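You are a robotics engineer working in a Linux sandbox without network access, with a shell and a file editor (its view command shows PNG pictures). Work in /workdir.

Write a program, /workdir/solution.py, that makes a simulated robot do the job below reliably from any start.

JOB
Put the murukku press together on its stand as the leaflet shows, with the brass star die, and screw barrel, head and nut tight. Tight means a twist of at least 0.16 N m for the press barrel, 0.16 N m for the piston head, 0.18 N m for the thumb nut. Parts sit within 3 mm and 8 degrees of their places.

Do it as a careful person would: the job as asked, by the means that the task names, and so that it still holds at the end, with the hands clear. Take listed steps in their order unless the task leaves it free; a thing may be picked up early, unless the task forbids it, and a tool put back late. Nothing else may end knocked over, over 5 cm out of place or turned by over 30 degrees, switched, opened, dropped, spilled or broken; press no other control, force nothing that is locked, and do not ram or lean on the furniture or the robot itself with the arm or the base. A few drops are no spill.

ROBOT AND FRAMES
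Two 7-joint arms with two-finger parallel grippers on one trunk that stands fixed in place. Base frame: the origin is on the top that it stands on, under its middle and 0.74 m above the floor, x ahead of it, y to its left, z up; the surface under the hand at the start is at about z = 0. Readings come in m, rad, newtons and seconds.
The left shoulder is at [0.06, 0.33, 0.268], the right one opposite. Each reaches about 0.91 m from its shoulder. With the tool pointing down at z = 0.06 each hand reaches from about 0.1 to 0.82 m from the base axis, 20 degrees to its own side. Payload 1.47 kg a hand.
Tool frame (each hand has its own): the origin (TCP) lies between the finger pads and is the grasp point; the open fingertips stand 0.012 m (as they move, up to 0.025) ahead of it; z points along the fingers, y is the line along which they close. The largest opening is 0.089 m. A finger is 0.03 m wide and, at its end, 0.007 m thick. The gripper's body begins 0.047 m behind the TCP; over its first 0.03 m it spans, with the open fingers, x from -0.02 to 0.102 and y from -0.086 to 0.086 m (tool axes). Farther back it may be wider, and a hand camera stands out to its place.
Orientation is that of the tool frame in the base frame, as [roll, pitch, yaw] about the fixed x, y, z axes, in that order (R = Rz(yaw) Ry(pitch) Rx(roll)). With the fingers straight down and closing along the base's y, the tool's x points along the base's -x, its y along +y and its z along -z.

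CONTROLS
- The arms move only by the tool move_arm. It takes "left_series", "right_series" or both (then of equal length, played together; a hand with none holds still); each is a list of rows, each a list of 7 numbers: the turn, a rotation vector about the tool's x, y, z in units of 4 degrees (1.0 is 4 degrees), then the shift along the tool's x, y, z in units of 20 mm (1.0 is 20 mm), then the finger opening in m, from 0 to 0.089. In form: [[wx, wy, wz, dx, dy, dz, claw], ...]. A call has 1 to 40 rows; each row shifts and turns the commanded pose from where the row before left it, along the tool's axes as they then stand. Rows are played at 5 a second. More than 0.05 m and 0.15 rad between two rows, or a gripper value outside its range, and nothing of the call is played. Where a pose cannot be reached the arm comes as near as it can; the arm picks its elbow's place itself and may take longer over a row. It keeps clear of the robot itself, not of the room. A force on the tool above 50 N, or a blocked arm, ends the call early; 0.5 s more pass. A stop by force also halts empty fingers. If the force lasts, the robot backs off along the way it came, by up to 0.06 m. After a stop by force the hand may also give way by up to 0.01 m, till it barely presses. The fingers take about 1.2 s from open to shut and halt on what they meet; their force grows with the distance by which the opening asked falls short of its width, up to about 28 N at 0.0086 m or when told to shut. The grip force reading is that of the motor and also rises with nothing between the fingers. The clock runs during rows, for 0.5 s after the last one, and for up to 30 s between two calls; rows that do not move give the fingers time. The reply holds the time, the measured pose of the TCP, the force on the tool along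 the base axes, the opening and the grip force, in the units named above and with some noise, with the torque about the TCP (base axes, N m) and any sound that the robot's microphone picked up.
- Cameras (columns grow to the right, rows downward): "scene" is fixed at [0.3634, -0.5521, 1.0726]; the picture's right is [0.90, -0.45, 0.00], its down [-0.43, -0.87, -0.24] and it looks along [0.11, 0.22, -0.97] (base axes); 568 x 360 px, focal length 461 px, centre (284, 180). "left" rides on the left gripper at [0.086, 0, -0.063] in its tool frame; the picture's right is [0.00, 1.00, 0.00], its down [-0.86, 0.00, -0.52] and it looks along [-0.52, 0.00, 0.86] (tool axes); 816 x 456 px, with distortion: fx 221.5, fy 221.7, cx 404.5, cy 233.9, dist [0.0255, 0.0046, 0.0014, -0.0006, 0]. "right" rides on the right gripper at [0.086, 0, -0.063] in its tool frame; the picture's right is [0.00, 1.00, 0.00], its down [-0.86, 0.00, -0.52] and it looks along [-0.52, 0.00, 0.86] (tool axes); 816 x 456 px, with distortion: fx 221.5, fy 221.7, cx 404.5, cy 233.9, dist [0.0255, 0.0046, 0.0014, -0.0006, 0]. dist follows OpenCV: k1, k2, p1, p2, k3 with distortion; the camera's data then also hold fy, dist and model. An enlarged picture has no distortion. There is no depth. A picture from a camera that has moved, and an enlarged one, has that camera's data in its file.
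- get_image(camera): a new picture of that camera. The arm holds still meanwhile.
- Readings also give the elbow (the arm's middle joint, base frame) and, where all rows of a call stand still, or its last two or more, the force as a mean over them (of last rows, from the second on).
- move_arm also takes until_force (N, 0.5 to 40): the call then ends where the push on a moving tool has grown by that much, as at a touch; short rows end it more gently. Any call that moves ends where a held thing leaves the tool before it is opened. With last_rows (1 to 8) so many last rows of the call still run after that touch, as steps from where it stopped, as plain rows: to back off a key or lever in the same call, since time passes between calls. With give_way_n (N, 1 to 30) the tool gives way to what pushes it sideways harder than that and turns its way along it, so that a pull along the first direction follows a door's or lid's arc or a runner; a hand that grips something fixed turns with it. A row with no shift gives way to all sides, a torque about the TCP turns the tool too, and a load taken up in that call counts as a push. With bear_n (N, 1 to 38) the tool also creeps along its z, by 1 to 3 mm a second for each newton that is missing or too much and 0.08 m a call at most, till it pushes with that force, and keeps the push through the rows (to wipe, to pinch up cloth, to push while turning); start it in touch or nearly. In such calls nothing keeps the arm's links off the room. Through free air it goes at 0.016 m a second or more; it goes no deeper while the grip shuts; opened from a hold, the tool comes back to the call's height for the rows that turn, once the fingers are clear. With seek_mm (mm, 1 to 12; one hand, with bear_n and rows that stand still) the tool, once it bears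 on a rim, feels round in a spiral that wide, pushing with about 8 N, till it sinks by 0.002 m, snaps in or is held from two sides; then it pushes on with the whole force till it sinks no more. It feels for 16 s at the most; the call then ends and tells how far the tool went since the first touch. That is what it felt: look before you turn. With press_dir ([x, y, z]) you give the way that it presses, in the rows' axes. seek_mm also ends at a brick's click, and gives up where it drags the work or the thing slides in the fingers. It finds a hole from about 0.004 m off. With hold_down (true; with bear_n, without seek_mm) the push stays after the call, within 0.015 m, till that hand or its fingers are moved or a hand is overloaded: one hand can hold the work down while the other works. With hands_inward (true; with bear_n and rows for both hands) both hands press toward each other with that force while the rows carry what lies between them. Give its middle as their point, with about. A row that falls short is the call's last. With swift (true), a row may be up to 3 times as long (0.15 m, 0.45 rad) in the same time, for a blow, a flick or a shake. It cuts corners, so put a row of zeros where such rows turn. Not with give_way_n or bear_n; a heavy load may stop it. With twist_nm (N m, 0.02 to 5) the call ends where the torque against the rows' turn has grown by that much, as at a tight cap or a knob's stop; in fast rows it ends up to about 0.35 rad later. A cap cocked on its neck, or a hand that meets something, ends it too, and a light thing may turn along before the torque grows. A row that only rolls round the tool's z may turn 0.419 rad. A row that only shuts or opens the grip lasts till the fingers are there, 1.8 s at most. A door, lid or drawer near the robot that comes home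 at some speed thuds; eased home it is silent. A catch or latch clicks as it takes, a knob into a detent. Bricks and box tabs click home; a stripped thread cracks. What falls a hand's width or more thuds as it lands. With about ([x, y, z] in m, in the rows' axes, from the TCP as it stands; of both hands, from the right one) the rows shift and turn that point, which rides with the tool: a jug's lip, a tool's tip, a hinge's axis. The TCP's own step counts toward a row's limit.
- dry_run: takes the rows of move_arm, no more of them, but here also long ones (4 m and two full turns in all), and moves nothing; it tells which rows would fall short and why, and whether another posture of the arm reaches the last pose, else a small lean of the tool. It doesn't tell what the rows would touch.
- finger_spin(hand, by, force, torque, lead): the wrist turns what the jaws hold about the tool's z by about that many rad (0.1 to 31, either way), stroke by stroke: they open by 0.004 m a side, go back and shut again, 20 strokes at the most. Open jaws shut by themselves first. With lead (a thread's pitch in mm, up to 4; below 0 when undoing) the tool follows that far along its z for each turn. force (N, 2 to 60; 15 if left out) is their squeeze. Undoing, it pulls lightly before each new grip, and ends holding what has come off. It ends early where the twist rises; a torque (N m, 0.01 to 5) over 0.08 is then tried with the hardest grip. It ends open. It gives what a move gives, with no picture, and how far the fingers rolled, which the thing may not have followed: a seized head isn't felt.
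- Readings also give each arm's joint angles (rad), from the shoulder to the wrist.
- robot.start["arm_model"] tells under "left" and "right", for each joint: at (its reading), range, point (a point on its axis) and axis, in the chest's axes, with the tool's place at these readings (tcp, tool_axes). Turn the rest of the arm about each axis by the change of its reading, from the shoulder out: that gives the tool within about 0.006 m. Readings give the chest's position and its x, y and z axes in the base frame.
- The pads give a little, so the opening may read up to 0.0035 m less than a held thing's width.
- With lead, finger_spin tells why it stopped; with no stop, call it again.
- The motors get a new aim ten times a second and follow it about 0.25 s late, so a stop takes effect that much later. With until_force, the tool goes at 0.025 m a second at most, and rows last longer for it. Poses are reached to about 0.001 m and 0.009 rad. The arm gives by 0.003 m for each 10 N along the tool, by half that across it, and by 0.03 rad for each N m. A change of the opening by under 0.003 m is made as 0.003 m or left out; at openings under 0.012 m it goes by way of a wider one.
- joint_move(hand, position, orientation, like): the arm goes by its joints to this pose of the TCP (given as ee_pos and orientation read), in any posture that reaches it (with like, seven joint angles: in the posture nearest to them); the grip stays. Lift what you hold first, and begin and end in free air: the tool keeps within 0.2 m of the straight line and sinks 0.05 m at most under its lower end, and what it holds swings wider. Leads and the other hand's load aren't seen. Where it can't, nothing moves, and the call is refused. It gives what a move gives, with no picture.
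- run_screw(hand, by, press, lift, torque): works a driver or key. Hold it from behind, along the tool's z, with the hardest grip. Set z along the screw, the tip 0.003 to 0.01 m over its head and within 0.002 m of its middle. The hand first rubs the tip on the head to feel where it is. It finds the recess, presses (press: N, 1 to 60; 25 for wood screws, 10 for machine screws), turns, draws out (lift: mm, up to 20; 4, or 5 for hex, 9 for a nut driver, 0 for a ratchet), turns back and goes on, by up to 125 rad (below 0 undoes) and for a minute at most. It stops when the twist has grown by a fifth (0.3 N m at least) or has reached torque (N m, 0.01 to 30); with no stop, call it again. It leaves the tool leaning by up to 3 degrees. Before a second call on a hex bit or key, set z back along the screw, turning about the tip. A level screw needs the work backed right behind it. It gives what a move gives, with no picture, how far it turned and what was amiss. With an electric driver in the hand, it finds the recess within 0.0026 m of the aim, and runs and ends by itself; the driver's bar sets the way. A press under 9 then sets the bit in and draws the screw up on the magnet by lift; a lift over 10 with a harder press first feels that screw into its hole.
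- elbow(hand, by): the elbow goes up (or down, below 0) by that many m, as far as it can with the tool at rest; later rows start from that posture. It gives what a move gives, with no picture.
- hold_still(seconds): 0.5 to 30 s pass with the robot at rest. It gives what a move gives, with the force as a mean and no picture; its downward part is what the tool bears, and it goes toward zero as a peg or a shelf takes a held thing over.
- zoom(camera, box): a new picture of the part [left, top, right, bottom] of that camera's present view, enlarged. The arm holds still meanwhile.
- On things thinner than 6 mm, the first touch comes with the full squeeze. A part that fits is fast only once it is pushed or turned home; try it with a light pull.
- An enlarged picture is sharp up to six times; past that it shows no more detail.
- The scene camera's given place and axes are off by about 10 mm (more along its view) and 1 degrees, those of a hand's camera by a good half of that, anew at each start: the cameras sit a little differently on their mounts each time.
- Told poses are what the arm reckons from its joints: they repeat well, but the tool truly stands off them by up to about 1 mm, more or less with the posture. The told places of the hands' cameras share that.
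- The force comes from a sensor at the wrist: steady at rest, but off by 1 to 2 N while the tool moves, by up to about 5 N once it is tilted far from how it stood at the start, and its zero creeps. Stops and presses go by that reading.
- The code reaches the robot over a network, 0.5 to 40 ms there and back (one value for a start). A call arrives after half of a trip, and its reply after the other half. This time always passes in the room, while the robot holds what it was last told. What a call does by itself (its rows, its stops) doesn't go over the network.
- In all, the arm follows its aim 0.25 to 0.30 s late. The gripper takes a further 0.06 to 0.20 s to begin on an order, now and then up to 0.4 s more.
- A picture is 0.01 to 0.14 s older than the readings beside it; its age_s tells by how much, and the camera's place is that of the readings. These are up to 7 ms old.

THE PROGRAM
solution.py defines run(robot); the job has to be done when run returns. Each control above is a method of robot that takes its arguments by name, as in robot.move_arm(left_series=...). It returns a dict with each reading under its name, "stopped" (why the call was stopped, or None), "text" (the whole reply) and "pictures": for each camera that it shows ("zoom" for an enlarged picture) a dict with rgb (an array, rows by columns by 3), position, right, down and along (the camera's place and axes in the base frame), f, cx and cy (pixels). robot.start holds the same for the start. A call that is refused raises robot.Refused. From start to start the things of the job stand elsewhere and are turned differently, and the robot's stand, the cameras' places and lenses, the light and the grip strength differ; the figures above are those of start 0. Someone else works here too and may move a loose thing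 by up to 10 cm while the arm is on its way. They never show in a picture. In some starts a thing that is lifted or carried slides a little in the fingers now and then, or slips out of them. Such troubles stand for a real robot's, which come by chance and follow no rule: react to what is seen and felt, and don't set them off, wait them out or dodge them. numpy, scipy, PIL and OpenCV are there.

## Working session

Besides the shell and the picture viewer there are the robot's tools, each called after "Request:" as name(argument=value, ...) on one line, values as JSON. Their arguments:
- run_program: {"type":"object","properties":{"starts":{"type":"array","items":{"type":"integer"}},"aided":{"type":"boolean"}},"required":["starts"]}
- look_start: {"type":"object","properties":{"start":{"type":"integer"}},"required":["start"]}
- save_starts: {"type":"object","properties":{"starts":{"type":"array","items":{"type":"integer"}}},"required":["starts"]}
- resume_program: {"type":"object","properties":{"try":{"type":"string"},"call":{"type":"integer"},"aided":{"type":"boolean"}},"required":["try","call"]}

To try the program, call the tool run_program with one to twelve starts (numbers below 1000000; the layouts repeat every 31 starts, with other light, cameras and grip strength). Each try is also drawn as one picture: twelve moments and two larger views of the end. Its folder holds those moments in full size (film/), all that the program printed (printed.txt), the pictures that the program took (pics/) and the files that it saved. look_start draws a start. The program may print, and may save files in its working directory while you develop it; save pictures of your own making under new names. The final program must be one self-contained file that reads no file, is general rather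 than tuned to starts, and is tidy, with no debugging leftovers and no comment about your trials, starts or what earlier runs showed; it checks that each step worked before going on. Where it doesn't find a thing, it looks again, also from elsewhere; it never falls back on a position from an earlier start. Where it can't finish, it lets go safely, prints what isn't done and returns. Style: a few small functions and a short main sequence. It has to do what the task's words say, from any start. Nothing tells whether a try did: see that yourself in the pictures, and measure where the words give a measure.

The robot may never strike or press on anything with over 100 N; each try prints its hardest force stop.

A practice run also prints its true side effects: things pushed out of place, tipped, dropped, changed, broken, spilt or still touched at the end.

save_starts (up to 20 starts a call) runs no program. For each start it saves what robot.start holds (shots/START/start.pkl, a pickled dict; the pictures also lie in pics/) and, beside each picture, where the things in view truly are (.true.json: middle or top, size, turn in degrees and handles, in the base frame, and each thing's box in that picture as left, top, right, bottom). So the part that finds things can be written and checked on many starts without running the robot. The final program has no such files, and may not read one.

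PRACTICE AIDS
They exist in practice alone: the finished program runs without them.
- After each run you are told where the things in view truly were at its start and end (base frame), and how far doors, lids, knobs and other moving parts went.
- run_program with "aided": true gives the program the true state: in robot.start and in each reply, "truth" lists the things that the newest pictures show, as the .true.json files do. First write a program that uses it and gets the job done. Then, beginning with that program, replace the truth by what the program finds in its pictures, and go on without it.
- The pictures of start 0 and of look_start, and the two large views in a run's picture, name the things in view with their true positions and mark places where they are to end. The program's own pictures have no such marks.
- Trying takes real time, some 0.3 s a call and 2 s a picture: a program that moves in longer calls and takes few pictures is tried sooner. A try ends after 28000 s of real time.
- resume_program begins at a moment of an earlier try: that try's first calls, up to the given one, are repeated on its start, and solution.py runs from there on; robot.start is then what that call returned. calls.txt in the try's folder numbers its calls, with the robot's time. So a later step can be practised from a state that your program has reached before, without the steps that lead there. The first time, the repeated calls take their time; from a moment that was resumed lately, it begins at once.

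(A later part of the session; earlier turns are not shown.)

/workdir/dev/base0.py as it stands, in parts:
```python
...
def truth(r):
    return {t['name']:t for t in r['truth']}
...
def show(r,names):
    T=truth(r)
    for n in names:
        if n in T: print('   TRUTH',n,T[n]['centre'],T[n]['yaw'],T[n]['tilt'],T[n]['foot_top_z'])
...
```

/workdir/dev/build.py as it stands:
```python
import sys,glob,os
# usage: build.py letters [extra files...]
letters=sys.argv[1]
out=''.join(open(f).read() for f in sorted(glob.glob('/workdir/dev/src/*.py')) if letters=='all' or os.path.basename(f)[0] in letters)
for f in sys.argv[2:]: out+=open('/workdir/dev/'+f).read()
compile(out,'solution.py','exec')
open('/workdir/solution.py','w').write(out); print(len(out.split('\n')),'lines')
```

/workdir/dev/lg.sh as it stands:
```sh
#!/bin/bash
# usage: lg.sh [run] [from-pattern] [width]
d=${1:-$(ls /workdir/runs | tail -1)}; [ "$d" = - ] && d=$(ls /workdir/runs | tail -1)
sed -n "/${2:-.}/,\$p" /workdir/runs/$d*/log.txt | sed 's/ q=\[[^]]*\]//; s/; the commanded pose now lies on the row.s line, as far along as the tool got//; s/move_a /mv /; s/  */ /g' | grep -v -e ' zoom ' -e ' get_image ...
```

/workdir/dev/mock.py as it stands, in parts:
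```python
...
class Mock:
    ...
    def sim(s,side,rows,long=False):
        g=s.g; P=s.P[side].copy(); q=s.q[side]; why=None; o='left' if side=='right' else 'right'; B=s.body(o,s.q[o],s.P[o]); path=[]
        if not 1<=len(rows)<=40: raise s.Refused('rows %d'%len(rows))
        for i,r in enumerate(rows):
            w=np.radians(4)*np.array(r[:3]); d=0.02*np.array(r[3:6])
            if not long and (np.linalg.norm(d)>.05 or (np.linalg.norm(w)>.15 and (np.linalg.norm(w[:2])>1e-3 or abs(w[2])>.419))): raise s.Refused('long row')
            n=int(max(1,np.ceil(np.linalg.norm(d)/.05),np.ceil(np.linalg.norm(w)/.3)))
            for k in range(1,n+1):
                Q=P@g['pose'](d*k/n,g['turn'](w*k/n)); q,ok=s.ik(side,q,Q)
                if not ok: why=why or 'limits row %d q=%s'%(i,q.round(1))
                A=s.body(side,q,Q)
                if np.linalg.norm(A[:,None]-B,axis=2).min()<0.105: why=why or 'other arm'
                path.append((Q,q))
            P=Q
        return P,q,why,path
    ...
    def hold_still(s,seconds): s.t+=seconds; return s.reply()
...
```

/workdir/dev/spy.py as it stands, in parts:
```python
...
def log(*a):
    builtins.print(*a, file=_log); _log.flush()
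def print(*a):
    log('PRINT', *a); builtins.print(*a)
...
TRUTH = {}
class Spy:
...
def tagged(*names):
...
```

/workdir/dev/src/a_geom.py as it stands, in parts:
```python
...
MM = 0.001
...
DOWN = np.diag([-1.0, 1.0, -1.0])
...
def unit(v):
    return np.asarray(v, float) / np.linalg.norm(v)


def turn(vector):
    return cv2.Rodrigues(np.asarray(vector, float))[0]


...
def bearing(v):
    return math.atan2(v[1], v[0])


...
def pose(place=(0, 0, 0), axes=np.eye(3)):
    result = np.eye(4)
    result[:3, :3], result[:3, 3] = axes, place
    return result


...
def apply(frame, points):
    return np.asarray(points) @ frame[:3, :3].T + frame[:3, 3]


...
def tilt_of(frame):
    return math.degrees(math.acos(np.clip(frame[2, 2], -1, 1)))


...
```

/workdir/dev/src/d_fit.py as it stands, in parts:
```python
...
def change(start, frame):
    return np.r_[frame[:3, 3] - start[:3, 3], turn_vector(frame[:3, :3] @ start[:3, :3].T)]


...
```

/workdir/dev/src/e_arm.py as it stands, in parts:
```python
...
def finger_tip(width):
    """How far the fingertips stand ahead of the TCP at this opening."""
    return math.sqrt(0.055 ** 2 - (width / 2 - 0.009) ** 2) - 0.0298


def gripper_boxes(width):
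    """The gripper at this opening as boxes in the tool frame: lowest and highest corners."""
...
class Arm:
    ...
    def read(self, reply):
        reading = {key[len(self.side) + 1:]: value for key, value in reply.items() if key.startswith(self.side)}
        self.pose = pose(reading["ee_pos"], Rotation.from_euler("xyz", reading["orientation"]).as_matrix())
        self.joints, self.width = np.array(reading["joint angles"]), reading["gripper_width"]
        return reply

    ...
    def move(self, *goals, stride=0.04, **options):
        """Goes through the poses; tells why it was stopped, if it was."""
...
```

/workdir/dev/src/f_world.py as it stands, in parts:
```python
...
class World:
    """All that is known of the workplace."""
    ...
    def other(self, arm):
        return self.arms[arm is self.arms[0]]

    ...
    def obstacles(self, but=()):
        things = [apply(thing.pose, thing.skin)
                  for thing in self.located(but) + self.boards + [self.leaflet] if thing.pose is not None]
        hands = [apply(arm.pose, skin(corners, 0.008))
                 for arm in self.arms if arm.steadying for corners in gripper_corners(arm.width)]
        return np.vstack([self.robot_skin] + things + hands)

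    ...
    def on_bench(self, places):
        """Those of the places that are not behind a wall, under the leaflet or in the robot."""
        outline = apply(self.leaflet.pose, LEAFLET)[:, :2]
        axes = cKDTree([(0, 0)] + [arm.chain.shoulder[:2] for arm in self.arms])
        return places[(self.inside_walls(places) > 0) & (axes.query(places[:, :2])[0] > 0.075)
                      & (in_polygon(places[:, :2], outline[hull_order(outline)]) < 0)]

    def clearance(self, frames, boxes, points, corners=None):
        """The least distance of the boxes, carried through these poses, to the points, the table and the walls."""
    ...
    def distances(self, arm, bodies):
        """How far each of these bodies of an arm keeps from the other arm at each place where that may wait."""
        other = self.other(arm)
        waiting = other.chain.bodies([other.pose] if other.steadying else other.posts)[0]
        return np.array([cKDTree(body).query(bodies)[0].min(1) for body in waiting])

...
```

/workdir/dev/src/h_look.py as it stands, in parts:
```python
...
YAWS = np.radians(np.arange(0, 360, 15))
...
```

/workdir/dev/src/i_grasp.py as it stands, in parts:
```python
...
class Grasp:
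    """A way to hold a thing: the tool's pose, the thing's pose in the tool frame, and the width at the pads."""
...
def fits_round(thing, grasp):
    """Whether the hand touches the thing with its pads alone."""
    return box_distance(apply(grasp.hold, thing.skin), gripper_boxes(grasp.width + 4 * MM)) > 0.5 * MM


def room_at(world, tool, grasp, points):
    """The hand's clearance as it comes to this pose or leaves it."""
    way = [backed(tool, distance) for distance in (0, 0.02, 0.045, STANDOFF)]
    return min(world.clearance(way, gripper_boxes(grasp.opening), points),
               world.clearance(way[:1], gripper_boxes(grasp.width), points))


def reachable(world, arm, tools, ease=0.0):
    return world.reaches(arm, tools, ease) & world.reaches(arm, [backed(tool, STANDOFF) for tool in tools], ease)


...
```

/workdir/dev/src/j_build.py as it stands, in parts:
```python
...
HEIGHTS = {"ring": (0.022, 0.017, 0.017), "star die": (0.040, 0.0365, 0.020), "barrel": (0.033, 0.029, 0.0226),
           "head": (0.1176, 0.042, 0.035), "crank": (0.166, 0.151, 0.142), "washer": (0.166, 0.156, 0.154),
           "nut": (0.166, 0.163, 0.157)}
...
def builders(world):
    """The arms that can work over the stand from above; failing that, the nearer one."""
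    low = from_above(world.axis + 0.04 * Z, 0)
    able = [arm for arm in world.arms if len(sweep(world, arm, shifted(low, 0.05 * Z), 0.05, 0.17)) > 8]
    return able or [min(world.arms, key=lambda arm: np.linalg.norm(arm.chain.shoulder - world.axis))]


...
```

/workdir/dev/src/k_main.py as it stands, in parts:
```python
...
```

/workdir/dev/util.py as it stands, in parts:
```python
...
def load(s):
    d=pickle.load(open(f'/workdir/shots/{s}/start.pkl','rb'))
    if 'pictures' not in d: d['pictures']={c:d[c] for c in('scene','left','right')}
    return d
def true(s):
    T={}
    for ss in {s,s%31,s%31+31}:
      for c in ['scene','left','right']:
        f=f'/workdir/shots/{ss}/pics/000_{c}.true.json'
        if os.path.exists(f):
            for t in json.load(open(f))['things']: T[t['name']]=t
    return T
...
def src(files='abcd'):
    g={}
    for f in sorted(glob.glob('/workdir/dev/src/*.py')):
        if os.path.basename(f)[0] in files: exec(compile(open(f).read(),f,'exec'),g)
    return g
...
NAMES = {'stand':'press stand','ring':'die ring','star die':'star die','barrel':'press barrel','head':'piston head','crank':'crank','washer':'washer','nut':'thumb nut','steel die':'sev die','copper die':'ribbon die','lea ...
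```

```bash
        raise Trouble("the crank does not drop onto the square")
    leave_on_press(world, arm)


# ---------------------------------------------------------------- screwing

PITCHES = {"barrel": 2 * MM, "head": 2 * MM, "nut": MM}


def come_to_turn(world, height, opening, rise):
    """Brings the hand over the press, wound back for a stroke; gives the arm, its pose lower down, and the stroke."""
    arm, step = world.gauged_by, YAWS[1]
    arm.claw = opening
    tools = sweep(world, arm, from_above(world.axis + height * Z, 0), opening, rise)
    start = go_over_press(world, arm, middle_first(tools), rise)
    here = next(index for index, tool in enumerate(tools) if tool is start)
    back, ahead = (next((count for count in range(len(way), 0, -2) if arm.can_go([start] + way[:count])), 0)
                   for way in (tools[:here][::-1], tools[here + 1:]))
    if back + ahead < 2:
        raise Trouble(f"the {arm.side} hand has no room to turn")
    arm.roll(-back * step, wait=1)
    return arm, tools[here - back], (back + ahead) * step


def wind_back(arm, start, opening):
    """Opens the fingers and rolls them back to the pose at which a stroke starts."""
    arm.grip(opening)
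    angle = (bearing(start[:3, 0]) - bearing(arm.aim[:3, 0]) + 0.1) % (2 * math.pi) - 0.1
    arm.go(start @ pose(axes=turn(angle * Z)))
    arm.roll(-angle, wait=1)


def run_down(world, thing):
    """Turns a part down its thread, stroke by stroke, till it bottoms."""
    (_, rest, home), (_, waist, width, depth) = HEIGHTS[thing.name], thing.waists[0]
    pitch, opening = PITCHES[thing.name], width + 0.012
    arm, start, stroke = come_to_turn(world, rest + waist - depth + finger_tip(width), opening, 0.04)
    if arm.feel(start, 6, 3 * MM):
        raise Trouble(f"the fingers do not get round the {thing.name}")
    turned, stops = 0.0, 0
    while stops < 2 and turned < (rest - home) / pitch + 3:
        if not arm.shut_on(width):
            raise Trouble(f"the {thing.name} is not on the press")
        before = bearing(arm.pose[:3, 0])
        stopped = arm.roll(stroke, 0.16, wait=3, bear_n=4, twist_nm=0.08)
        angle = (before - bearing(arm.pose[:3, 0]) + 0.1) % (2 * math.pi) - 0.1
        turned, stops = turned + angle / (2 * math.pi), stops + 1 if stopped else 0
        wind_back(arm, shifted(start, -min(turned * pitch, rest - home) * Z), opening)
    arm.go(shifted(arm.aim, 0.04 * Z), stride=0.02)


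def twist_home(arm, start, stroke, opening, twist, **options):
    """Turns on till the twist is met, with new grips as needed; tells whether it was."""
    for _ in range(3):
        arm.grip(SHUT)
        if options:
            arm.roll(0, wait=10, **options)
        met = arm.roll(min(stroke, 1.5), 0.04, wait=2, twist_nm=twist, **options)
        wind_back(arm, start, opening)
        if met:
            return True
    return False


def tighten_under_palm(world, thing):
    """Tightens a part while the palm bears on it, so that the ring cannot turn on the stand."""
    opening = thing.waists[0][2] + 0.008
    arm, start, stroke = come_to_turn(world, thing.top - PALM, opening, 0.08)
    arm.feel(shifted(start, 0.012 * Z), 6, 3 * MM)
    arm.feel(shifted(start, -0.005 * Z), 3)
    above, start = arm.pose[2, 3] - start[2, 3], shifted(start, (arm.pose[2, 3] - start[2, 3] + MM) * Z)
    tight = abs(above) < 3 * MM and any(twist_home(arm, start, stroke, opening, 0.24, bear_n=push) for push in (14, 22))
    arm.go(shifted(arm.aim, 0.08 * Z), stride=0.02)
    return tight


def screw_tight(world, thing):
    if world.gauged_by is None:
        gauge_stack(world, builders(world)[0])
    run_down(world, thing)
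    if not (tighten_nut if thing.name == "nut" else tighten_under_palm)(world, thing):
        raise Trouble(f"the {thing.name} does not come tight")


def steady_barrel(world, helper):
    """Grips the barrel from the side; tells whether the arm could get at it."""
    width, points, grasps = world.things["barrel"].waists[0][2], world.obstacles(but=[world.things["barrel"]]), []
    for yaw, pitch, height in itertools.product(YAWS, np.radians((60, 70, 80, 90)), (0.06, 0.07, 0.08)):
        axes = turn(yaw * Z) @ turn(pitch * Y) @ DOWN
        tool = pose(world.axis + height * Z + (0.008 - finger_tip(width)) * axes[:, 2], axes)
        away = axes[:2, 2] @ unit((world.axis - world.other(helper).chain.shoulder)[:2])
        grasps.append(Grasp(tool, None, width, 0.3 * (1 + away)))
    grasps = list(itertools.compress(grasps, reachable(world, helper, [grasp.tool for grasp in grasps], -0.05)))

    def extra(grasp):
        grasp.opening = width + 0.024
        room = room_at(world, grasp.tool, grasp, points)
        return ramp(-room, -0.015, 0) if room > 5 * MM else None
    for grasp in unlike(best_first(grasps, [grasp.cost for grasp in grasps], extra), lambda grasp: grasp.tool, 8):
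        helper.claw = grasp.opening
        if try_travel(world, helper, backed(grasp.tool, STANDOFF), [grasp.tool]):
            helper.steadying = not helper.feel(grasp.tool, 6, 3 * MM) and helper.shut_on(width)
            if helper.steadying:
                return True
            stop_steadying(helper)
    return False


def stop_steadying(helper):
    helper.steadying = False
    helper.grip(helper.width + 0.024)
    helper.go(backed(helper.aim, STANDOFF + 0.02), stride=0.015)


def tighten_nut(world, nut):
    """Tightens the nut while the other hand holds the barrel; failing that, bearing on the nut."""
    if abs(feel_top(world, nut.top) - nut.top) > 2.5 * MM:
        return False
    (_, waist, width, depth), helper = nut.waists[0], world.other(world.gauged_by)
    options = {} if steady_barrel(world, helper) else {"bear_n": 10}
    arm, start, stroke = come_to_turn(world, nut.pose[2, 3] + waist - depth + finger_tip(width), width + 0.012, 0.04)
    tight = not arm.feel(start, 6, 3 * MM) and twist_home(arm, start, stroke, width + 0.012, 0.24, **options)
    arm.go(shifted(arm.aim, 0.04 * Z), stride=0.02)
    if helper.steadying:
        make_way(world, helper, helper.aim)
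        stop_steadying(helper)
    return tight
E
cat > dev/src/k_main.py <<'E'


# ---------------------------------------------------------------- the job

STEPS = [(mount, "ring", "ring in the stand"), (drop_die, "star die", "star die in the ring"),
         (mount, "barrel", "barrel in the ring"), (screw_tight, "barrel", "barrel tight"),
         (mount, "head", "head on the barrel"), (screw_tight, "head", "head tight"),
         (key_crank, "crank", "crank on the square"), (mount, "washer", "washer on the stud"),
         (mount, "nut", "nut on the stud"), (screw_tight, "nut", "nut tight")]


def recover(world):
    """Leaves both hands empty and in free air: what is still held is put down, what is gone is noted as lost."""
    for arm in sorted(world.arms, key=lambda arm: arm.steadying):
        arm.aim = arm.pose
        if arm.steadying:
            make_way(world, arm, arm.aim)
            stop_steadying(arm)
        if arm.load:
            arm.grip(SHUT)
            arm.load.pose = arm.pose @ arm.grasp.hold
            if arm.width > 3 * MM:
                put_down(world, arm)
            else:
                arm.load.lose()
                arm.load = None
        if not arm.waiting:
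            arm.grip(min(OPEN, arm.width + 0.012) if arm.claw == SHUT else arm.claw)
            arm.move(backed(arm.aim, 0.05), stride=0.015)


def persist(world, action, *arguments, tries=6):
    """Tries an action several times; tells whether it has worked."""
    for _ in range(tries):
        try:
            action(world, *arguments)
            return True
        except Trouble as trouble:
            print(f"Setback: {trouble}.")
            if action is not recover and not persist(world, recover, tries=3):
                break
    return False


def withdraw(world):
    for arm in world.arms:
        make_way(world, arm, arm.aim)


def run(robot):
    world, steps = World(robot), list(STEPS)
    if persist(world, get_bearings, robot, tries=2) and persist(world, survey, tries=3):
        while steps and persist(world, steps[0][0], world.things[steps[0][1]]):
            steps.pop(0)
        persist(world, withdraw, tries=2)
    print("Not done: " + ", ".join(step[2] for step in steps) if steps else "The press is put together and tight.")
E
python dev/build.py all; python -m pyflakes solution.py 2>/dev/null | head
```

```text
1738 lines
```

```bash
cd /workdir; cat > dev/t14.py <<'E'
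"""Planning check of the whole job on the kinematic mock, perception replaced by truth."""
from mock import *
import time, traceback
def trial(s,verbose=False):
    g=src('abcdefghijk'); G=type('G',(),g); pose,turn,Z,X,Y,apply=g['pose'],g['turn'],g['Z'],g['X'],g['Y'],g['apply']
    T=true(s); robot=Mock(g,s); out=[]
    for d in glob.glob('/workdir/runs/02[35]_start%d'%s): T=dict(pickle.load(open(d+'/shots.pkl','rb'))[-1]['truth'],**T)
    def tp(thing):
        t=T[NAMES[thing.name]]; R=turn(np.radians(t['yaw'])*Z)@turn(np.radians(t['tilt'])*X)
        f=pose(t['centre'],R)@pose(-thing.middle); low=apply(f,thing.corners)[:,2].min()
        if t['tilt']<3 or low<0: f[2,3]+=min((h-low for h in g['LEVELS']),key=abs)
        return f
    def identify(world,thing,*a):
        if NAMES[thing.name] in T: thing.pose=tp(thing); return True
    def spot(world,*a): world.stack[0].pose=tp(world.stack[0]); return True
    def map_table(world,views):
        for b,n in zip(world.boards,('die board','crank board')): b.pose=pose(T[n]['centre'][:2]+[0],turn(np.radians(T[n]['yaw'])*Z))
        world.bare=world.on_bench(apply(world.leaflet.pose,g['box'](np.arange(-.55,.55,.01),np.arange(-.42,-.1,.01),[0])))
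    g.update(identify=identify,spot_stand=spot,map_table=map_table,settle=lambda th,st,v,o:(st,1.0),fit=lambda th,st,*a,**k:(st,1.0),fit_mounting=lambda *a:1.0,fit_stack=lambda w,v:(w.stack[0].pose[:3,3].copy(),)*2)
    A=g['Arm']
    def feel(self,goal,force=4,stride=.001):
        if force!=6: goal=g['shifted'](goal,{4:0.004 if sys._getframe(1).f_code.co_name=='seat' else .012,3:0.007}[force]*Z)
        self.move(goal,stride=.01); return force!=6
    def shut_on(self,width): self.claw=0.0; robot.held[self.side]=width; self.grip(0); return True
    grip0=A.grip
    def grip(self,claw):
        if claw>0: robot.held[self.side]=0
        grip0(self,claw)
    roll0=A.roll
    def roll(self,angle,step=.41,wait=0,**o):
        roll0(self,angle,step,wait,**o); return 'twist_nm' in o
    A.feel,A.shut_on,A.grip,A.roll=feel,shut_on,grip,roll
    def wrap(name,show):
        f=g[name]
        def w(*a,**k):
            r=f(*a,**k); out.append(show(r,*a))
            if verbose: print(out[-1])
            return r
        g[name]=w
    wrap('pick',lambda r,w,a,t,d:'%s%s%s%s'%(t.name[:2],a.side[0].upper(),'' if d else '*','(%.0f)'%np.degrees(g['slant'](a.aim)) if r else '!'))
    wrap('come_to_turn',lambda r,*a:'s%.1f'%r[2]); wrap('steady_barrel',lambda r,w,h:'help%s'%('(%.0f)'%np.degrees(g['slant'](h.aim)) if r else '!'))
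    g['print']=lambda *a:out.append('['+a[0]+']') if 'put together' not in a[0] else None
    t0=time.time()
    try: g['run'](robot)
    except Exception: traceback.print_exc()
    print(s,' '.join(out),'t=%.0f calls %d pics %d dry %d/%d cpu %.0f'%(robot.t,robot.calls,robot.pics,robot.dryfail,robot.dry,time.time()-t0),flush=True)
for s in map(int,sys.argv[1:]): trial(s)
E
timeout 550 python dev/t14.py 28 2
```

```text
28 riR(0) stR(0) baL*(40) baR(0) s5.2 s5.2 heR*(34) heR(0) s5.2 s5.2 crR*(0) crR(0) waR(0) nuR(0) s5.2 help(70) [Setback: the right hand has no room to turn.] s5.2 help(70) [Setback: the right hand has no room to turn.] s5.2 help(70) [Setback: the right hand has no room to turn.] s5.2 help(70) [Setback: the right hand has no room to turn.] s5.2 help(70) [Setback: the right hand has no room to turn.] s5.2 help(70) [Setback: the right hand has no room to turn.] [Not done: nut tight] t=883 calls 597 pics 65 dry 12/141 cpu 74
2  t=102 calls 58 pics 16 dry 0/19 cpu 6Traceback (most recent call last):
  File "/workdir/dev/t14.py", line 44, in trial
    try: g['run'](robot)
         ~~~~~~~~^^^^^^^
  File "/workdir/dev/src/k_main.py", line 52, in run
    if persist(world, get_bearings, robot, tries=2) and persist(world, survey, tries=3):
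                                                        ~~~~~~~^^^^^^^^^^^^^^^^^^^^^^^^
  File "/workdir/dev/src/k_main.py", line 36, in persist
    action(world, *arguments)
    ~~~~~~^^^^^^^^^^^^^^^^^^^
  File "/workdir/dev/src/h_look.py", line 219, in survey
    map_table(world, views)
    ~~~~~~~~~^^^^^^^^^^^^^^
  File "/workdir/dev/t14.py", line 17, in map_table
    for b,n in zip(world.boards,('die board','crank board')): b.pose=pose(T[n]['centre'][:2]+[0],turn(np.radians(T[n]['yaw'])*Z))
                                                                          ~^^^
KeyError: 'crank board'
```

```bash
cd /workdir; cat > dev/x5.py <<'E'

import copy as _copy, os as _os, traceback as _tb
RESUME = None
def _truth(thing):
    t = TRUTH.get(NAMES.get(thing.name, ''))
    return 'true %s tilt %s yaw %s' % (t['centre'], t['tilt'], t['yaw']) if t else ''
def _after(name, show):
    f = globals()[name]
    def w(*a, **k):
        r = f(*a, **k); log('  =', name, show(r, *a)); return r
    globals()[name] = w
def _where(thing): return 'lost' if thing.pose is None else '%s tilt %.1f' % (thing.centre, tilt_of(thing.pose))
_after('identify', lambda r, w, t, *a: '%s %s %s %s' % (t.name, r, _where(t), _truth(t)))
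_after('inspect', lambda r, w, a, t: '%s %s %s %s' % (t.name, r, _where(t), _truth(t)))
_after('gauge_stack', lambda r, w, a: '%s stand %s %s | %s' % (w.axis, w.stack[0].pose[:2, 3], _truth(w.stack[0]), _truth(w.stack[-1])))
_after('choose_plan', lambda r, w, t, f: '%s %s %s' % (t.name, r[0] and r[0].side, r[1]))
_after('look_in_hand', lambda r, w, a: '%s %s slid %s %s %s' % (a.load.name, r, change(a.load.pose, a.pose @ a.grasp.hold), apply(a.pose @ a.grasp.hold, a.load.middle), _truth(a.load)))
_after('feel_top', lambda r, w, e: '%.4f expected %.4f' % (r, e))
_after('foot_height', lambda r, a: '%.4f' % r)
_after('fit_mounting', lambda r, e, *a: '%.2f %s' % (r, change(np.eye(4), e.error)))
_fit = fit
def fit(thing, start, views, *a, **k):
    r = _fit(thing, start, views, *a, **k)
    import sys
    who = sys._getframe(1).f_code.co_name
    if who in ('last_look', 'look_in_hand', 'check_press', 'fit_stack'): log('    fit', who, thing.name, '%.2f' % r[1], change(start, r[0]))
    return r
tagged('survey', 'calibrate', 'inspect', 'search', 'gauge_stack', 'pick', 'put_down', 'look_in_hand', 'check_press', 'last_look', 'seat', 'feel_top', 'run_down', 'tighten_under_palm', 'tighten_nut', 'steady_barrel', 'recover', 'withdraw')
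def _state(world):
    return dict(things={n: (t.pose, t.missed_at) for n, t in world.things.items()}, stack=[t.name for t in world.stack], gauged=world.gauged_by and world.gauged_by.side,
                boards=[b.pose for b in world.boards], leaflet=world.leaflet.pose, walls=world.walls, bare=world.bare, truth=TRUTH,
                arms=[dict(aim=a.aim, claw=a.claw, posts=a.posts, eye=vars(a.eye)) for a in world.arms])
def _restore(world, s):
    for n, (p, m) in s['things'].items(): world.things[n].pose, world.things[n].missed_at = p, m
    world.stack = [world.things[n] for n in s['stack']]; world.gauged_by = next((a for a in world.arms if a.side == s['gauged']), None)
    for b, p in zip(world.boards, s['boards']): b.pose = p
    world.leaflet.pose, world.walls, world.bare = s['leaflet'], s['walls'], s['bare']; TRUTH.update(s['truth'])
    for a, d in zip(world.arms, s['arms']): a.aim, a.claw, a.posts = d['aim'], d['claw'], d['posts']; vars(a.eye).update(d['eye'])
_persist, _run, CK = persist, run, {}
def persist(world, action, *a, **k):
    robot = world.arms[0].robot
    if action.__name__ != 'wrapper' and a and isinstance(a[0], Thing):
        step = [i for i, s in enumerate(STEPS) if s[0] is action and s[1] == a[0].name][0]
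        log('==== STEP', step, STEPS[step][2], 'call', robot.n, 'real %.0f cpu %.0f' % (_time.time() - T0, _time.process_time()))
        CK[step] = (robot.n, _copy.deepcopy(_state(world))); _pickle.dump(CK, open('ck.pkl', 'wb'))
    return _persist(world, action, *a, **k)
def run(robot):
    global T0
    T0 = _time.time(); robot = Spy(robot)
    try:
        if not RESUME:
            _pickle.dump({k: v for k, v in robot.start.items()}, open('start.pkl', 'wb')); _run(robot)
        else:
            d, first, last = RESUME; robot.n, s = _pickle.load(open(d + '/ck.pkl', 'rb'))[first]
            robot.start = _pickle.load(open(d + '/start.pkl', 'rb')); _pickle.dump(robot.start, open('start.pkl', 'wb'))
            world = World(robot); r = robot.hold_still(seconds=0.5)
            for a in world.arms: a.read(r)
            _restore(world, s)
            for action, name, _ in STEPS[first:last]:
                if not persist(world, action, world.things[name]): print('FAILED', name); break
            else:
                if last >= len(STEPS): persist(world, withdraw, tries=2)
    except Exception:
        log(_tb.format_exc()); builtins.print(_tb.format_exc()[-600:])
    log('END real %.0f cpu %.0f' % (_time.time() - T0, _time.process_time()))
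E
python dev/build.py all spy.py x5.py; sed -i 's/<0.105: why/<0.085: why/' dev/mock.py; python - <<'E'
import sys; sys.path.insert(0,'/workdir/dev'); from ed import *
sub('/workdir/dev/t14.py',"b.pose=pose(T[n]['centre'][:2]+[0],turn(np.radians(T[n]['yaw'])*Z))","b.pose=pose(T[n]['centre'][:2]+[0],turn(np.radians(T[n]['yaw'])*Z)) if n in T else None")
E
timeout 550 python dev/t14.py 28 2
```

```text
1864 lines
28 riR(0) stR(0) baL*(40) baR(0) s5.2 s5.2 heR*(34) heR(0) s5.2 s5.2 crR*(0) crR(0) waR(0) nuR(0) s5.2 help(70) [Setback: the right hand has no room to turn.] s5.2 help(70) [Setback: the right hand has no room to turn.] s5.2 help(70) [Setback: the right hand has no room to turn.] s5.2 help(70) [Setback: the right hand has no room to turn.] s5.2 help(70) [Setback: the right hand has no room to turn.] s5.2 help(70) [Setback: the right hand has no room to turn.] [Not done: nut tight] t=884 calls 590 pics 65 dry 5/134 cpu 86
2 riL(0) stL(15) baL*(30) baR(0) s5.2 s3.4 heR*(37) heL(0) s5.2 s5.2 crL(0) waR(10) nuR(0) s5.2 help! s5.2 t=550 calls 415 pics 67 dry 28/116 cpu 66
```

```bash
cd /workdir; python - <<'E'
import sys; sys.path.insert(0,'/workdir/dev'); from ed import *
sub('i_grasp.py',"gripper_boxes(grasp.width + 4 * MM)) > 0.5 * MM","gripper_boxes(grasp.width + 1.5 * MM)) > 0.4 * MM")
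sub('/workdir/dev/t14.py',"    t0=time.time()\n","    if HOOK: HOOK(g,robot)\n    t0=time.time()\n","for s in map(int,sys.argv[1:]): trial(s)","HOOK=None\nif __name__=='__main__':\n  for s in map(int,sys.argv[1:]): trial(s)")
E
cat > dev/t15.py <<'E'
import t14
from t14 import *
def hook(g,robot):
    g['STEPS'][:]=[]
    def final(world,*a):
        T=world.things; pose,Z=g['pose'],g['Z']
        for n,h in g['HEIGHTS'].items(): T[n].pose=pose(world.stack[0].pose[:3,3]+h[2]*Z); world.stack.append(T[n])
        for arm in g['builders'](world):
            world.gauged_by=arm; helper=world.other(arm)
            T['crank'].pose[:3,:3]=g['turn']((g['bearing'](world.axis-helper.chain.shoulder))*Z)
            ok=g['steady_barrel'](world,helper)
            if ok:
                tool=g['from_above'](world.axis+0.1865*Z,0); frames=[g['from_above'](tool[:3,3],-y) for y in g['YAWS']]
                bodies,room=arm.chain.bodies(frames); pts=world.obstacles(); pts=pts[np.linalg.norm((pts-world.axis)[:,:2],axis=1)>.032]
                print(arm.side,helper.aim[:3,2].round(2),helper.aim[2,3].round(3),'dist',world.distances(arm,bodies).round(2).max(),'clear',np.round([1000*world.clearance([f],g['gripper_boxes'](.04),pts) for f in frames]),len(g['sweep'](world,arm,tool,.04,.04)))
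                g['stop_steadying'](helper)
    g['withdraw']=final
t14.HOOK=hook
for s in map(int,sys.argv[1:]): trial(s)
E
python dev/t15.py 28 2 0 3 1 12; grep -n -A12 'yaw 0' runs/022*/log.txt | cut -c1-150 | head -30; grep -v yaw runs/022*/log.txt | head -40 | cut -c1-250 | tail -22
```

```text
right [ 0.47 -0.81 -0.34] 0.075 dist 0.16 clear [-4. -2. -2.  5. 11.  6. -1. -2. -2. -4. -4. -5. -4. -2. -2.  5. 11.  6. -1. -2. -2. -4. -4. -5.] 1
28 help(70) t=79 calls 53 pics 12 dry 5/20 cpu 6
2 help! t=102 calls 58 pics 16 dry 0/19 cpu 10
right [ 0.49 -0.85 -0.17] 0.073 dist 0.17 clear [ 4.  7. 11. 20. 25. 20. 11.  7.  5.  5.  7.  7.  4.  7. 11. 20. 25. 20. 11.  7.  5.  5.  7.  7.] 7
0 help(80) t=79 calls 46 pics 12 dry 0/14 cpu 7
left [-0.25  0.95 -0.17] 0.073 dist 0.17 clear [ 7.  4.  7. 10. 16. 18. 20. 11.  7.  5.  5.  7.  7.  4.  7. 10. 16. 18. 20. 11.  7.  5.  5.  7.] 7
3 help(80) t=79 calls 48 pics 12 dry 0/15 cpu 7
left [ 0.24  0.91 -0.34] 0.075 dist 0.16 clear [-4. -4. -5. -4. -2. -2.  5. 11.  6. -1. -2. -2. -4. -4. -5. -4. -2. -2.  5. 11.  6. -1. -2. -2.] 1
1 help(70) t=76 calls 46 pics 12 dry 0/14 cpu 7
right [-0.25 -0.95 -0.17] 0.073 dist 0.17 clear [ 5.  7.  7.  4.  7. 11. 18. 16. 10. 10.  7.  5.  5.  7.  7.  4.  7. 11. 18. 16. 10. 10.  7.  5.] 7
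12 help(80) t=109 calls 63 pics 16 dry 0/20 cpu 7
45:  yaw 0 0.003964264523248872 every row is in reach
46-  yaw 15 -0.0011984752284031792 every row is in reach
47-  yaw 30 -0.004376731440658685 every row is in reach
48-  yaw 45 -0.005433249672385704 every row is in reach
49-  yaw 60 -0.007920179446440398 every row is in reach
50-  yaw 75 -0.007920179446440398 every row is in reach
51-  yaw 90 -0.00801948753790914 every row is in reach
52-  yaw 105 -0.00801948753790914 every row is in reach
53-  yaw 120 -0.005622380269505109 every row is in reach
54-  yaw 135 -0.005385187271092318 every row is in reach
55-  yaw 150 -0.0038801851315444537 every row is in reach
56-  yaw 165 -0.0011984752284031931 every row is in reach
57-  yaw 180 0.003964264523248872 every row is in reach
0.011 0.58 [ 0.84 -0.22 -0.5 ] 0.87 0.101 [ 1.3  0.4 -0.2  2.1 -1.8  0.7  2.5]
0.015 0.39 [ 0.98 -0.   -0.17] 0.98 0.077 [ 1.5  0.7 -0.2  1.9 -1.6  1.2  2.7]
0.0125 0.4 [ 0.98 -0.   -0.17] 0.98 0.087 [ 1.5  0.7 -0.2  2.  -1.6  1.2  2.7]
0.011 0.42 [ 0.98 -0.   -0.17] 0.98 0.097 [ 1.5  0.7 -0.1  2.  -1.6  1.2  2.6]
0.0138 0.5 [ 0.94 -0.   -0.34] 0.94 0.079 [ 1.4  0.6 -0.2  2.  -1.6  1.   2.6]
0.0117 0.51 [ 0.94 -0.   -0.34] 0.94 0.089 [ 1.4  0.6 -0.2  2.  -1.6  1.   2.5]
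0.011 0.53 [ 0.94 -0.   -0.34] 0.94 0.099 [ 1.4  0.6 -0.2  2.  -1.6  1.1  2.5]
0.011 0.68 [ 0.87 -0.   -0.5 ] 0.87 0.101 [ 1.4  0.5 -0.2  2.  -1.4  0.9  2.4]
  #6 dry left left hand would fall short: row 13, 14, 15, 16, 17 (row 13: the arm would meet the other arm; short by 0.035 m and 0.227 rad; another posture of the arm reaches the last pose)
  #7 dry left left hand would fall short: row 8, 9, 10, 11, 12, 13, 14, 15, 16, 17 (row 8: the arm would meet the other arm; short by 0.037 m and 0.279 rad; another posture of the arm reaches the last pose)
  #8 dry left left hand would fall short: row 13, 14, 15, 16, 17 (row 13: the arm would meet the other arm; short by 0.035 m and 0.227 rad; another posture of the arm reaches the last pose)
  #9 dry left left hand would fall short: row 8, 9, 10, 11, 12, 13, 14, 15, 16, 17 (row 8: the arm would meet the other arm; short by 0.037 m and 0.279 rad; another posture of the arm reaches the last pose)
  #10 dry left left hand would fall short: row 13, 14, 15, 16, 17 (row 13: the arm would meet the other arm; short by 0.035 m and 0.227 rad; another posture of the arm reaches the last pose)
  #11 dry left left hand would fall short: row 8, 9, 10, 11, 12, 13, 14, 15, 16, 17 (row 8: the arm would meet the other arm; short by 0.037 m and 0.279 rad; another posture of the arm reaches the last pose)
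  #12 dry left left hand would fall short: row 13, 14, 15, 16, 17 (row 13: the arm would meet the other arm; short by 0.022 m and 0.227 rad; another posture of the arm reaches the last pose)
  #13 dry left left hand would fall short: row 8, 9, 10, 11, 12, 13, 14, 15, 16 (row 8: the arm would meet the other arm; short by 0.037 m and 0.279 rad; another posture of the arm reaches the last pose)
  #14 dry left left hand would fall short: row 14 (row 14: the arm would meet the other arm; short by 0.004 m and 0.052 rad; another posture of the arm reaches the last pose)
  #15 dry left left hand would fall short: row 9, 10, 11, 12, 13, 14, 15 (row 9: the arm would meet the other arm; short by 0.02 m and 0.122 rad; another posture of the arm reaches the last pose)
  #16 dry left left hand would fall short: row 8, 9, 10, 11, 12, 13, 14, 15, 16 (row 8: the arm would meet the other arm; short by 0.037 m and 0.279 rad; another posture of the arm reaches the last pose)
  #43 dry right right hand would fall short: row 3 (row 3: the arm would meet the other arm; short by 0.018 m and 0.454 rad; another posture of the arm reaches the last pose)
  #44 dry right right hand would fall short: row 3 (row 3: the arm would meet the other arm; short by 0.009 m and 0.192 rad; another posture of the arm reaches the last pose)
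  #49 get_image scene pic4
```

```bash
cd /workdir; for r in 020 021; do echo == $r; dev/lg.sh $r . 210 | grep -v dry | sed 's/{.n.: /{/; s/tilt=[0-9.]* //' | tail -42; done
```

```text
== 020
 #3 hold_s r {'seconds': 0.5} t=658 p=[ 0.4163 -0.1485 0.1911] yaw=59 f=[0.3 0.2 0. ] tq=[-0.03 0.06 -0.01] w=0.0418 g=0 
 #4 finger r {'by': 12, 'force': 20, 'torque': 0.22, 'lead': 1.0} t=708 p=[ 0.4175 -0.1494 0.1889] yaw=91 f=[0.9 0.4 0.2] tq=[-0.06 0.14 -0.01] w=0.0418 g=0 fingers rolled: 12.008 | strokes: 5
 yaws [('nut', -57.0, 0.159), ('head', -62.0, 0.035), ('ring', -16.0, 0.017)]
 TRUTH crank [0.433, -0.18, 0.162] yaw -62.0 tilt 7 [0.134, 0.19] 
 #6 finger r {'by': 12, 'force': 20, 'torque': 0.22, 'lead': 1.0} t=761 p=[ 0.4163 -0.1495 0.186 ] yaw=123 f=[0.8 0.6 0.2] tq=[-0.09 0.13 -0.01] w=0.0418 g=0 fingers rolled: 12.008 | strokes: 6
 yaws [('nut', -24.0, 0.157), ('head', -87.0, 0.035), ('ring', -41.0, 0.017)]
 TRUTH crank [0.417, -0.182, 0.164] yaw -89.0 tilt 1 [0.141, 0.188] 
 #8 finger r {'by': 12, 'force': 20, 'torque': 0.22, 'lead': 1.0} t=816 p=[ 0.4159 -0.1486 0.1855] yaw=156 f=[0.8 0.4 0.3] tq=[-0.07 0.12 -0.01] w=0.0418 g=0 fingers rolled: 12.008 | strokes: 6
 yaws [('nut', 22.0, 0.157), ('head', 105.0, 0.035), ('ring', 151.0, 0.017)]
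 TRUTH crank [0.407, -0.118, 0.165] yaw 103.0 tilt 0 [0.142, 0.188] 
== 021
 #3 hold_s r {'seconds': 0.5} t=818 p=[ 0.4158 -0.1483 0.1854] yaw=156 f=[0.9 0.6 0.3] tq=[-0.09 0.13 -0.01] w=0.0418 g=0 
 #4 mv r {21} t=822 p=[ 0.4145 -0.1496 0.1853] yaw=-63 f=[0.7 0.5 0.2] tq=[-0.08 0.11 -0.01] w=0.0418 g=0 
 #5 mv r {1} t=824 p=[ 0.4147 -0.1497 0.1855] yaw=-63 f=[1.4 0.7 0.5] tq=[-0.08 0.15 -0.01] w=0.0279 g=27 
 yaws [('nut', 22.0, 0.157), ('head', 105.0, 0.035), ('ring', 151.0, 0.017)]
 #7 mv r {1} t=825 p=[ 0.4147 -0.1497 0.1855] yaw=-63 f=[1.6 0.8 0.5] tq=[-0.08 0.15 -0.01] w=0.0279 g=28 
 #8 mv r {1} t=825 p=[ 0.4145 -0.1497 0.1855] yaw=-70 f=[0.6 0.4 0.7] tq=[-0.02 0.15 0.1 ] w=0.0279 g=28 
 yaws [('nut', 16.0, 0.157), ('head', 98.0, 0.035), ('ring', 144.0, 0.017)]
 #9 mv r {1} t=826 p=[ 0.4149 -0.1496 0.1854] yaw=-77 f=[1. 0. 0.6] tq=[-0.06 0.12 0.11] w=0.0279 g=28 
 yaws [('nut', 9.0, 0.157), ('head', 92.0, 0.035), ('ring', 137.0, 0.017)]
 #10 mv r {1} t=827 p=[ 0.4147 -0.1494 0.1854] yaw=-84 f=[0.8 0.1 0.7] tq=[-0.09 0.16 0.09] w=0.0279 g=28 
 yaws [('nut', 2.0, 0.157), ('head', 84.0, 0.035), ('ring', 130.0, 0.017)]
 #11 mv r {1} t=828 p=[ 0.4147 -0.1493 0.1854] yaw=-91 f=[1.2 0.7 0.6] tq=[-0.1 0.14 0.08] w=0.0279 g=28 
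 yaws [('nut', -5.0, 0.157), ('head', 78.0, 0.035), ('ring', 123.0, 0.017)]
 #12 mv r {3} t=829 p=[ 0.4149 -0.1493 0.1854] yaw=-91 f=[-0.1 1. 4.6] tq=[-0.07 0.21 0.04] w=0.0279 g=28 
 #13 mv r {1} t=830 p=[ 0.4153 -0.1497 0.1853] yaw=-98 f=[ 1.9 -0.6 4. ] tq=[-0.13 -0.04 0.15] w=0.0279 g=27 
 yaws [('nut', -11.0, 0.157), ('head', 72.0, 0.035), ('ring', 118.0, 0.017)]
 #14 mv r {1} t=830 p=[ 0.4149 -0.1494 0.1851] yaw=-105 f=[0. 0. 5.2] tq=[-0.12 0.05 0.14] w=0.0279 g=28 
 yaws [('nut', -16.0, 0.157), ('head', 67.0, 0.035), ('ring', 113.0, 0.017)]
 #15 mv r {1} t=831 p=[ 0.4158 -0.1499 0.185 ] yaw=-112 f=[2.3 0.8 4.5] tq=[-0.07 0.11 0.08] w=0.0279 g=28 
 yaws [('nut', -23.0, 0.157), ('head', 61.0, 0.035), ('ring', 106.0, 0.017)]
 #16 mv r {1} t=832 p=[ 0.4149 -0.1499 0.1848] yaw=-119 f=[1.2 0.7 3. ] tq=[-0.06 0.13 0.13] w=0.0279 g=28 
 yaws [('nut', -28.0, 0.157), ('head', 56.0, 0.035), ('ring', 102.0, 0.017)]
 #17 mv r {3} t=833 p=[ 0.415 -0.1498 0.1848] yaw=-119 f=[ 0.6 -0.5 7.2] tq=[-0.07 0.16 0.06] w=0.0279 g=28 
 #18 mv r {1} t=834 p=[ 0.4152 -0.1497 0.184 ] yaw=-126 f=[-0.3 0.3 6.4] tq=[-0.06 0.15 0.02] w=0.0276 g=28 
 yaws [('nut', -28.0, 0.157), ('head', 56.0, 0.035), ('ring', 102.0, 0.017)]
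 #19 mv r {1} t=835 p=[ 0.4152 -0.1494 0.1835] yaw=-133 f=[-0.2 0.5 6. ] tq=[-0.07 0.14 0.17] w=0.0273 g=28 
 yaws [('nut', -29.0, 0.157), ('head', 55.0, 0.035), ('ring', 100.0, 0.017)]
 #20 mv r {1} t=835 p=[ 0.4148 -0.1498 0.1833] yaw=-140 f=[-0.2 0.3 6.1] tq=[-0.08 0.1 0.14] w=0.0267 g=28 
 yaws [('nut', -34.0, 0.157), ('head', 50.0, 0.035), ('ring', 95.0, 0.017)]
 #21 mv r {1} t=836 p=[ 0.4151 -0.1496 0.1833] yaw=-147 f=[2.4 1. 5.1] tq=[-0.08 0.1 0.13] w=0.0273 g=28 
 yaws [('nut', -41.0, 0.157), ('head', 43.0, 0.035), ('ring', 89.0, 0.017)]
 #22 mv r {3} t=837 p=[ 0.4155 -0.1496 0.183 ] yaw=-147 f=[0.5 0.7 9.3] tq=[-0.08 0.15 0.05] w=0.0273 g=28 
 #23 mv r {1} t=838 p=[ 0.4156 -0.1487 0.1829] yaw=-154 f=[0.5 1.2 9. ] tq=[0.04 0.16 0.21] w=0.0273 g=28 
 yaws [('nut', -47.0, 0.157), ('head', 39.0, 0.035), ('ring', 84.0, 0.017)]
 #24 mv r {1} t=839 p=[ 0.4158 -0.1488 0.1827] yaw=-161 f=[0.6 0.3 9. ] tq=[0.08 0.08 0.19] w=0.0273 g=28 
 yaws [('nut', -53.0, 0.157), ('head', 34.0, 0.035), ('ring', 79.0, 0.017)]
 #25 mv r {1} t=840 p=[ 0.4155 -0.1494 0.1828] yaw=-168 f=[1.6 1.4 6.9] tq=[-0.06 0.15 0.16] w=0.0273 g=27 
 yaws [('nut', -59.0, 0.157), ('head', 28.0, 0.035), ('ring', 74.0, 0.017)]
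 #26 mv r {1} t=840 p=[ 0.4156 -0.1498 0.1827] yaw=-175 f=[ 0.4 -0.9 7.8] tq=[-0.06 0.07 0.16] w=0.0273 g=28 
 yaws [('nut', -66.0, 0.157), ('head', 21.0, 0.035), ('ring', 67.0, 0.017)]
```

```bash
cd /workdir; cat > dev/t16.py <<'E'
import t14
from t14 import *
def hook(g,robot):
    g['STEPS'][:]=[]; globals().update({k:v for k,v in g.items() if not k.startswith('__') and k not in('print','run')})
    def final(world,*a):
        T=world.things
        for n,h in HEIGHTS.items(): T[n].pose=pose(world.stack[0].pose[:3,3]+h[2]*Z); world.stack.append(T[n])
        pts=world.obstacles(but=[T['crank']])
        for arm in builders(world):
            helper=world.other(arm); o=' %s helps:'%helper.side[0]
            for pitch in (-90,-75,-60,-45,45,60,75,90):
                tools=[]
                for yaw in YAWS:
                    axes=turn(yaw*Z)@turn(np.radians(pitch)*Y)@DOWN; out=-unit(axes[:,2]*(1,1,0))
                    tools.append(pose(world.axis+0.063*out+0.173*Z+(0.008-finger_tip(0.02))*axes[:,2],axes))
                ok=reachable(world,helper,tools); gr=Grasp(None,None,0.02,0)
                good=[int(np.degrees(bearing(-t[:3,2]))) for t,k in zip(tools,ok) if k and room_at(world,t,gr,pts)>0.006]
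                o+=' %d%s:%d'%(pitch,'u' if tools[0][2,0]>0 else 'd',len(good))+('[%d..%d]'%(min(good),max(good)) if good and abs(pitch)==60 else '')
            print(o)
    g['withdraw']=final
t14.HOOK=hook
for s in map(int,sys.argv[1:]): trial(s)
E
python dev/t16.py 28 19 2 14 23 0 3 1 12 5 20 18 | cut -c1-150
```

```text
 l helps: -90d:2 -75d:3 -60d:4[-180..165] -45d:8 45u:8 60u:6[105..180] 75u:4 90u:1
28  t=65 calls 45 pics 12 dry 5/18 cpu 5
 l helps: -90d:3 -75d:3 -60d:4[89..149] -45d:6 45u:7 60u:5[90..150] 75u:2 90u:2
19  t=65 calls 39 pics 12 dry 0/12 cpu 6
 l helps: -90d:4 -75d:5 -60d:9[-165..75] -45d:11 45u:11 60u:9[-165..75] 75u:5 90u:1
2  t=102 calls 58 pics 16 dry 0/19 cpu 8
 l helps: -90d:4 -75d:4 -60d:6[-165..75] -45d:11 45u:11 60u:6[-165..75] 75u:4 90u:2
14  t=100 calls 56 pics 16 dry 0/19 cpu 8
 l helps: -90d:5 -75d:5 -60d:8[-150..59] -45d:12 45u:10 60u:8[-150..59] 75u:5 90u:2
23  t=100 calls 57 pics 16 dry 0/19 cpu 8
 l helps: -90d:2 -75d:3 -60d:4[-180..165] -45d:7 45u:7 60u:6[105..180] 75u:5 90u:2
0  t=64 calls 38 pics 12 dry 0/12 cpu 6
 r helps: -90d:4 -75d:5 -60d:6[-165..-60] -45d:9 45u:9 60u:7[-165..-59] 75u:6 90u:3
3  t=64 calls 40 pics 12 dry 0/13 cpu 5
 r helps: -90d:2 -75d:3 -60d:8[-165..-45] -45d:9 45u:10 60u:9[-165..-45] 75u:3 90u:1
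1  t=62 calls 38 pics 12 dry 0/12 cpu 5
 l helps: -90d:5 -75d:6 -60d:9[-180..165] -45d:10 45u:11 60u:10[-165..180] 75u:6 90u:3
12  t=99 calls 57 pics 16 dry 0/19 cpu 6
 l helps: -90d:4 -75d:4 -60d:4[-165..89] -45d:9 45u:9 60u:4[-165..90] 75u:4 90u:2
5  t=100 calls 58 pics 16 dry 0/19 cpu 8
 r helps: -90d:2 -75d:2 -60d:2[-180..165] -45d:4 45u:4 60u:2[165..180] 75u:2 90u:2
20  t=59 calls 38 pics 12 dry 0/12 cpu 7
 r helps: -90d:4 -75d:4 -60d:6[-165..-45] -45d:10 45u:10 60u:8[-165..-45] 75u:4 90u:3
18  t=63 calls 40 pics 12 dry 0/13 cpu 6
```

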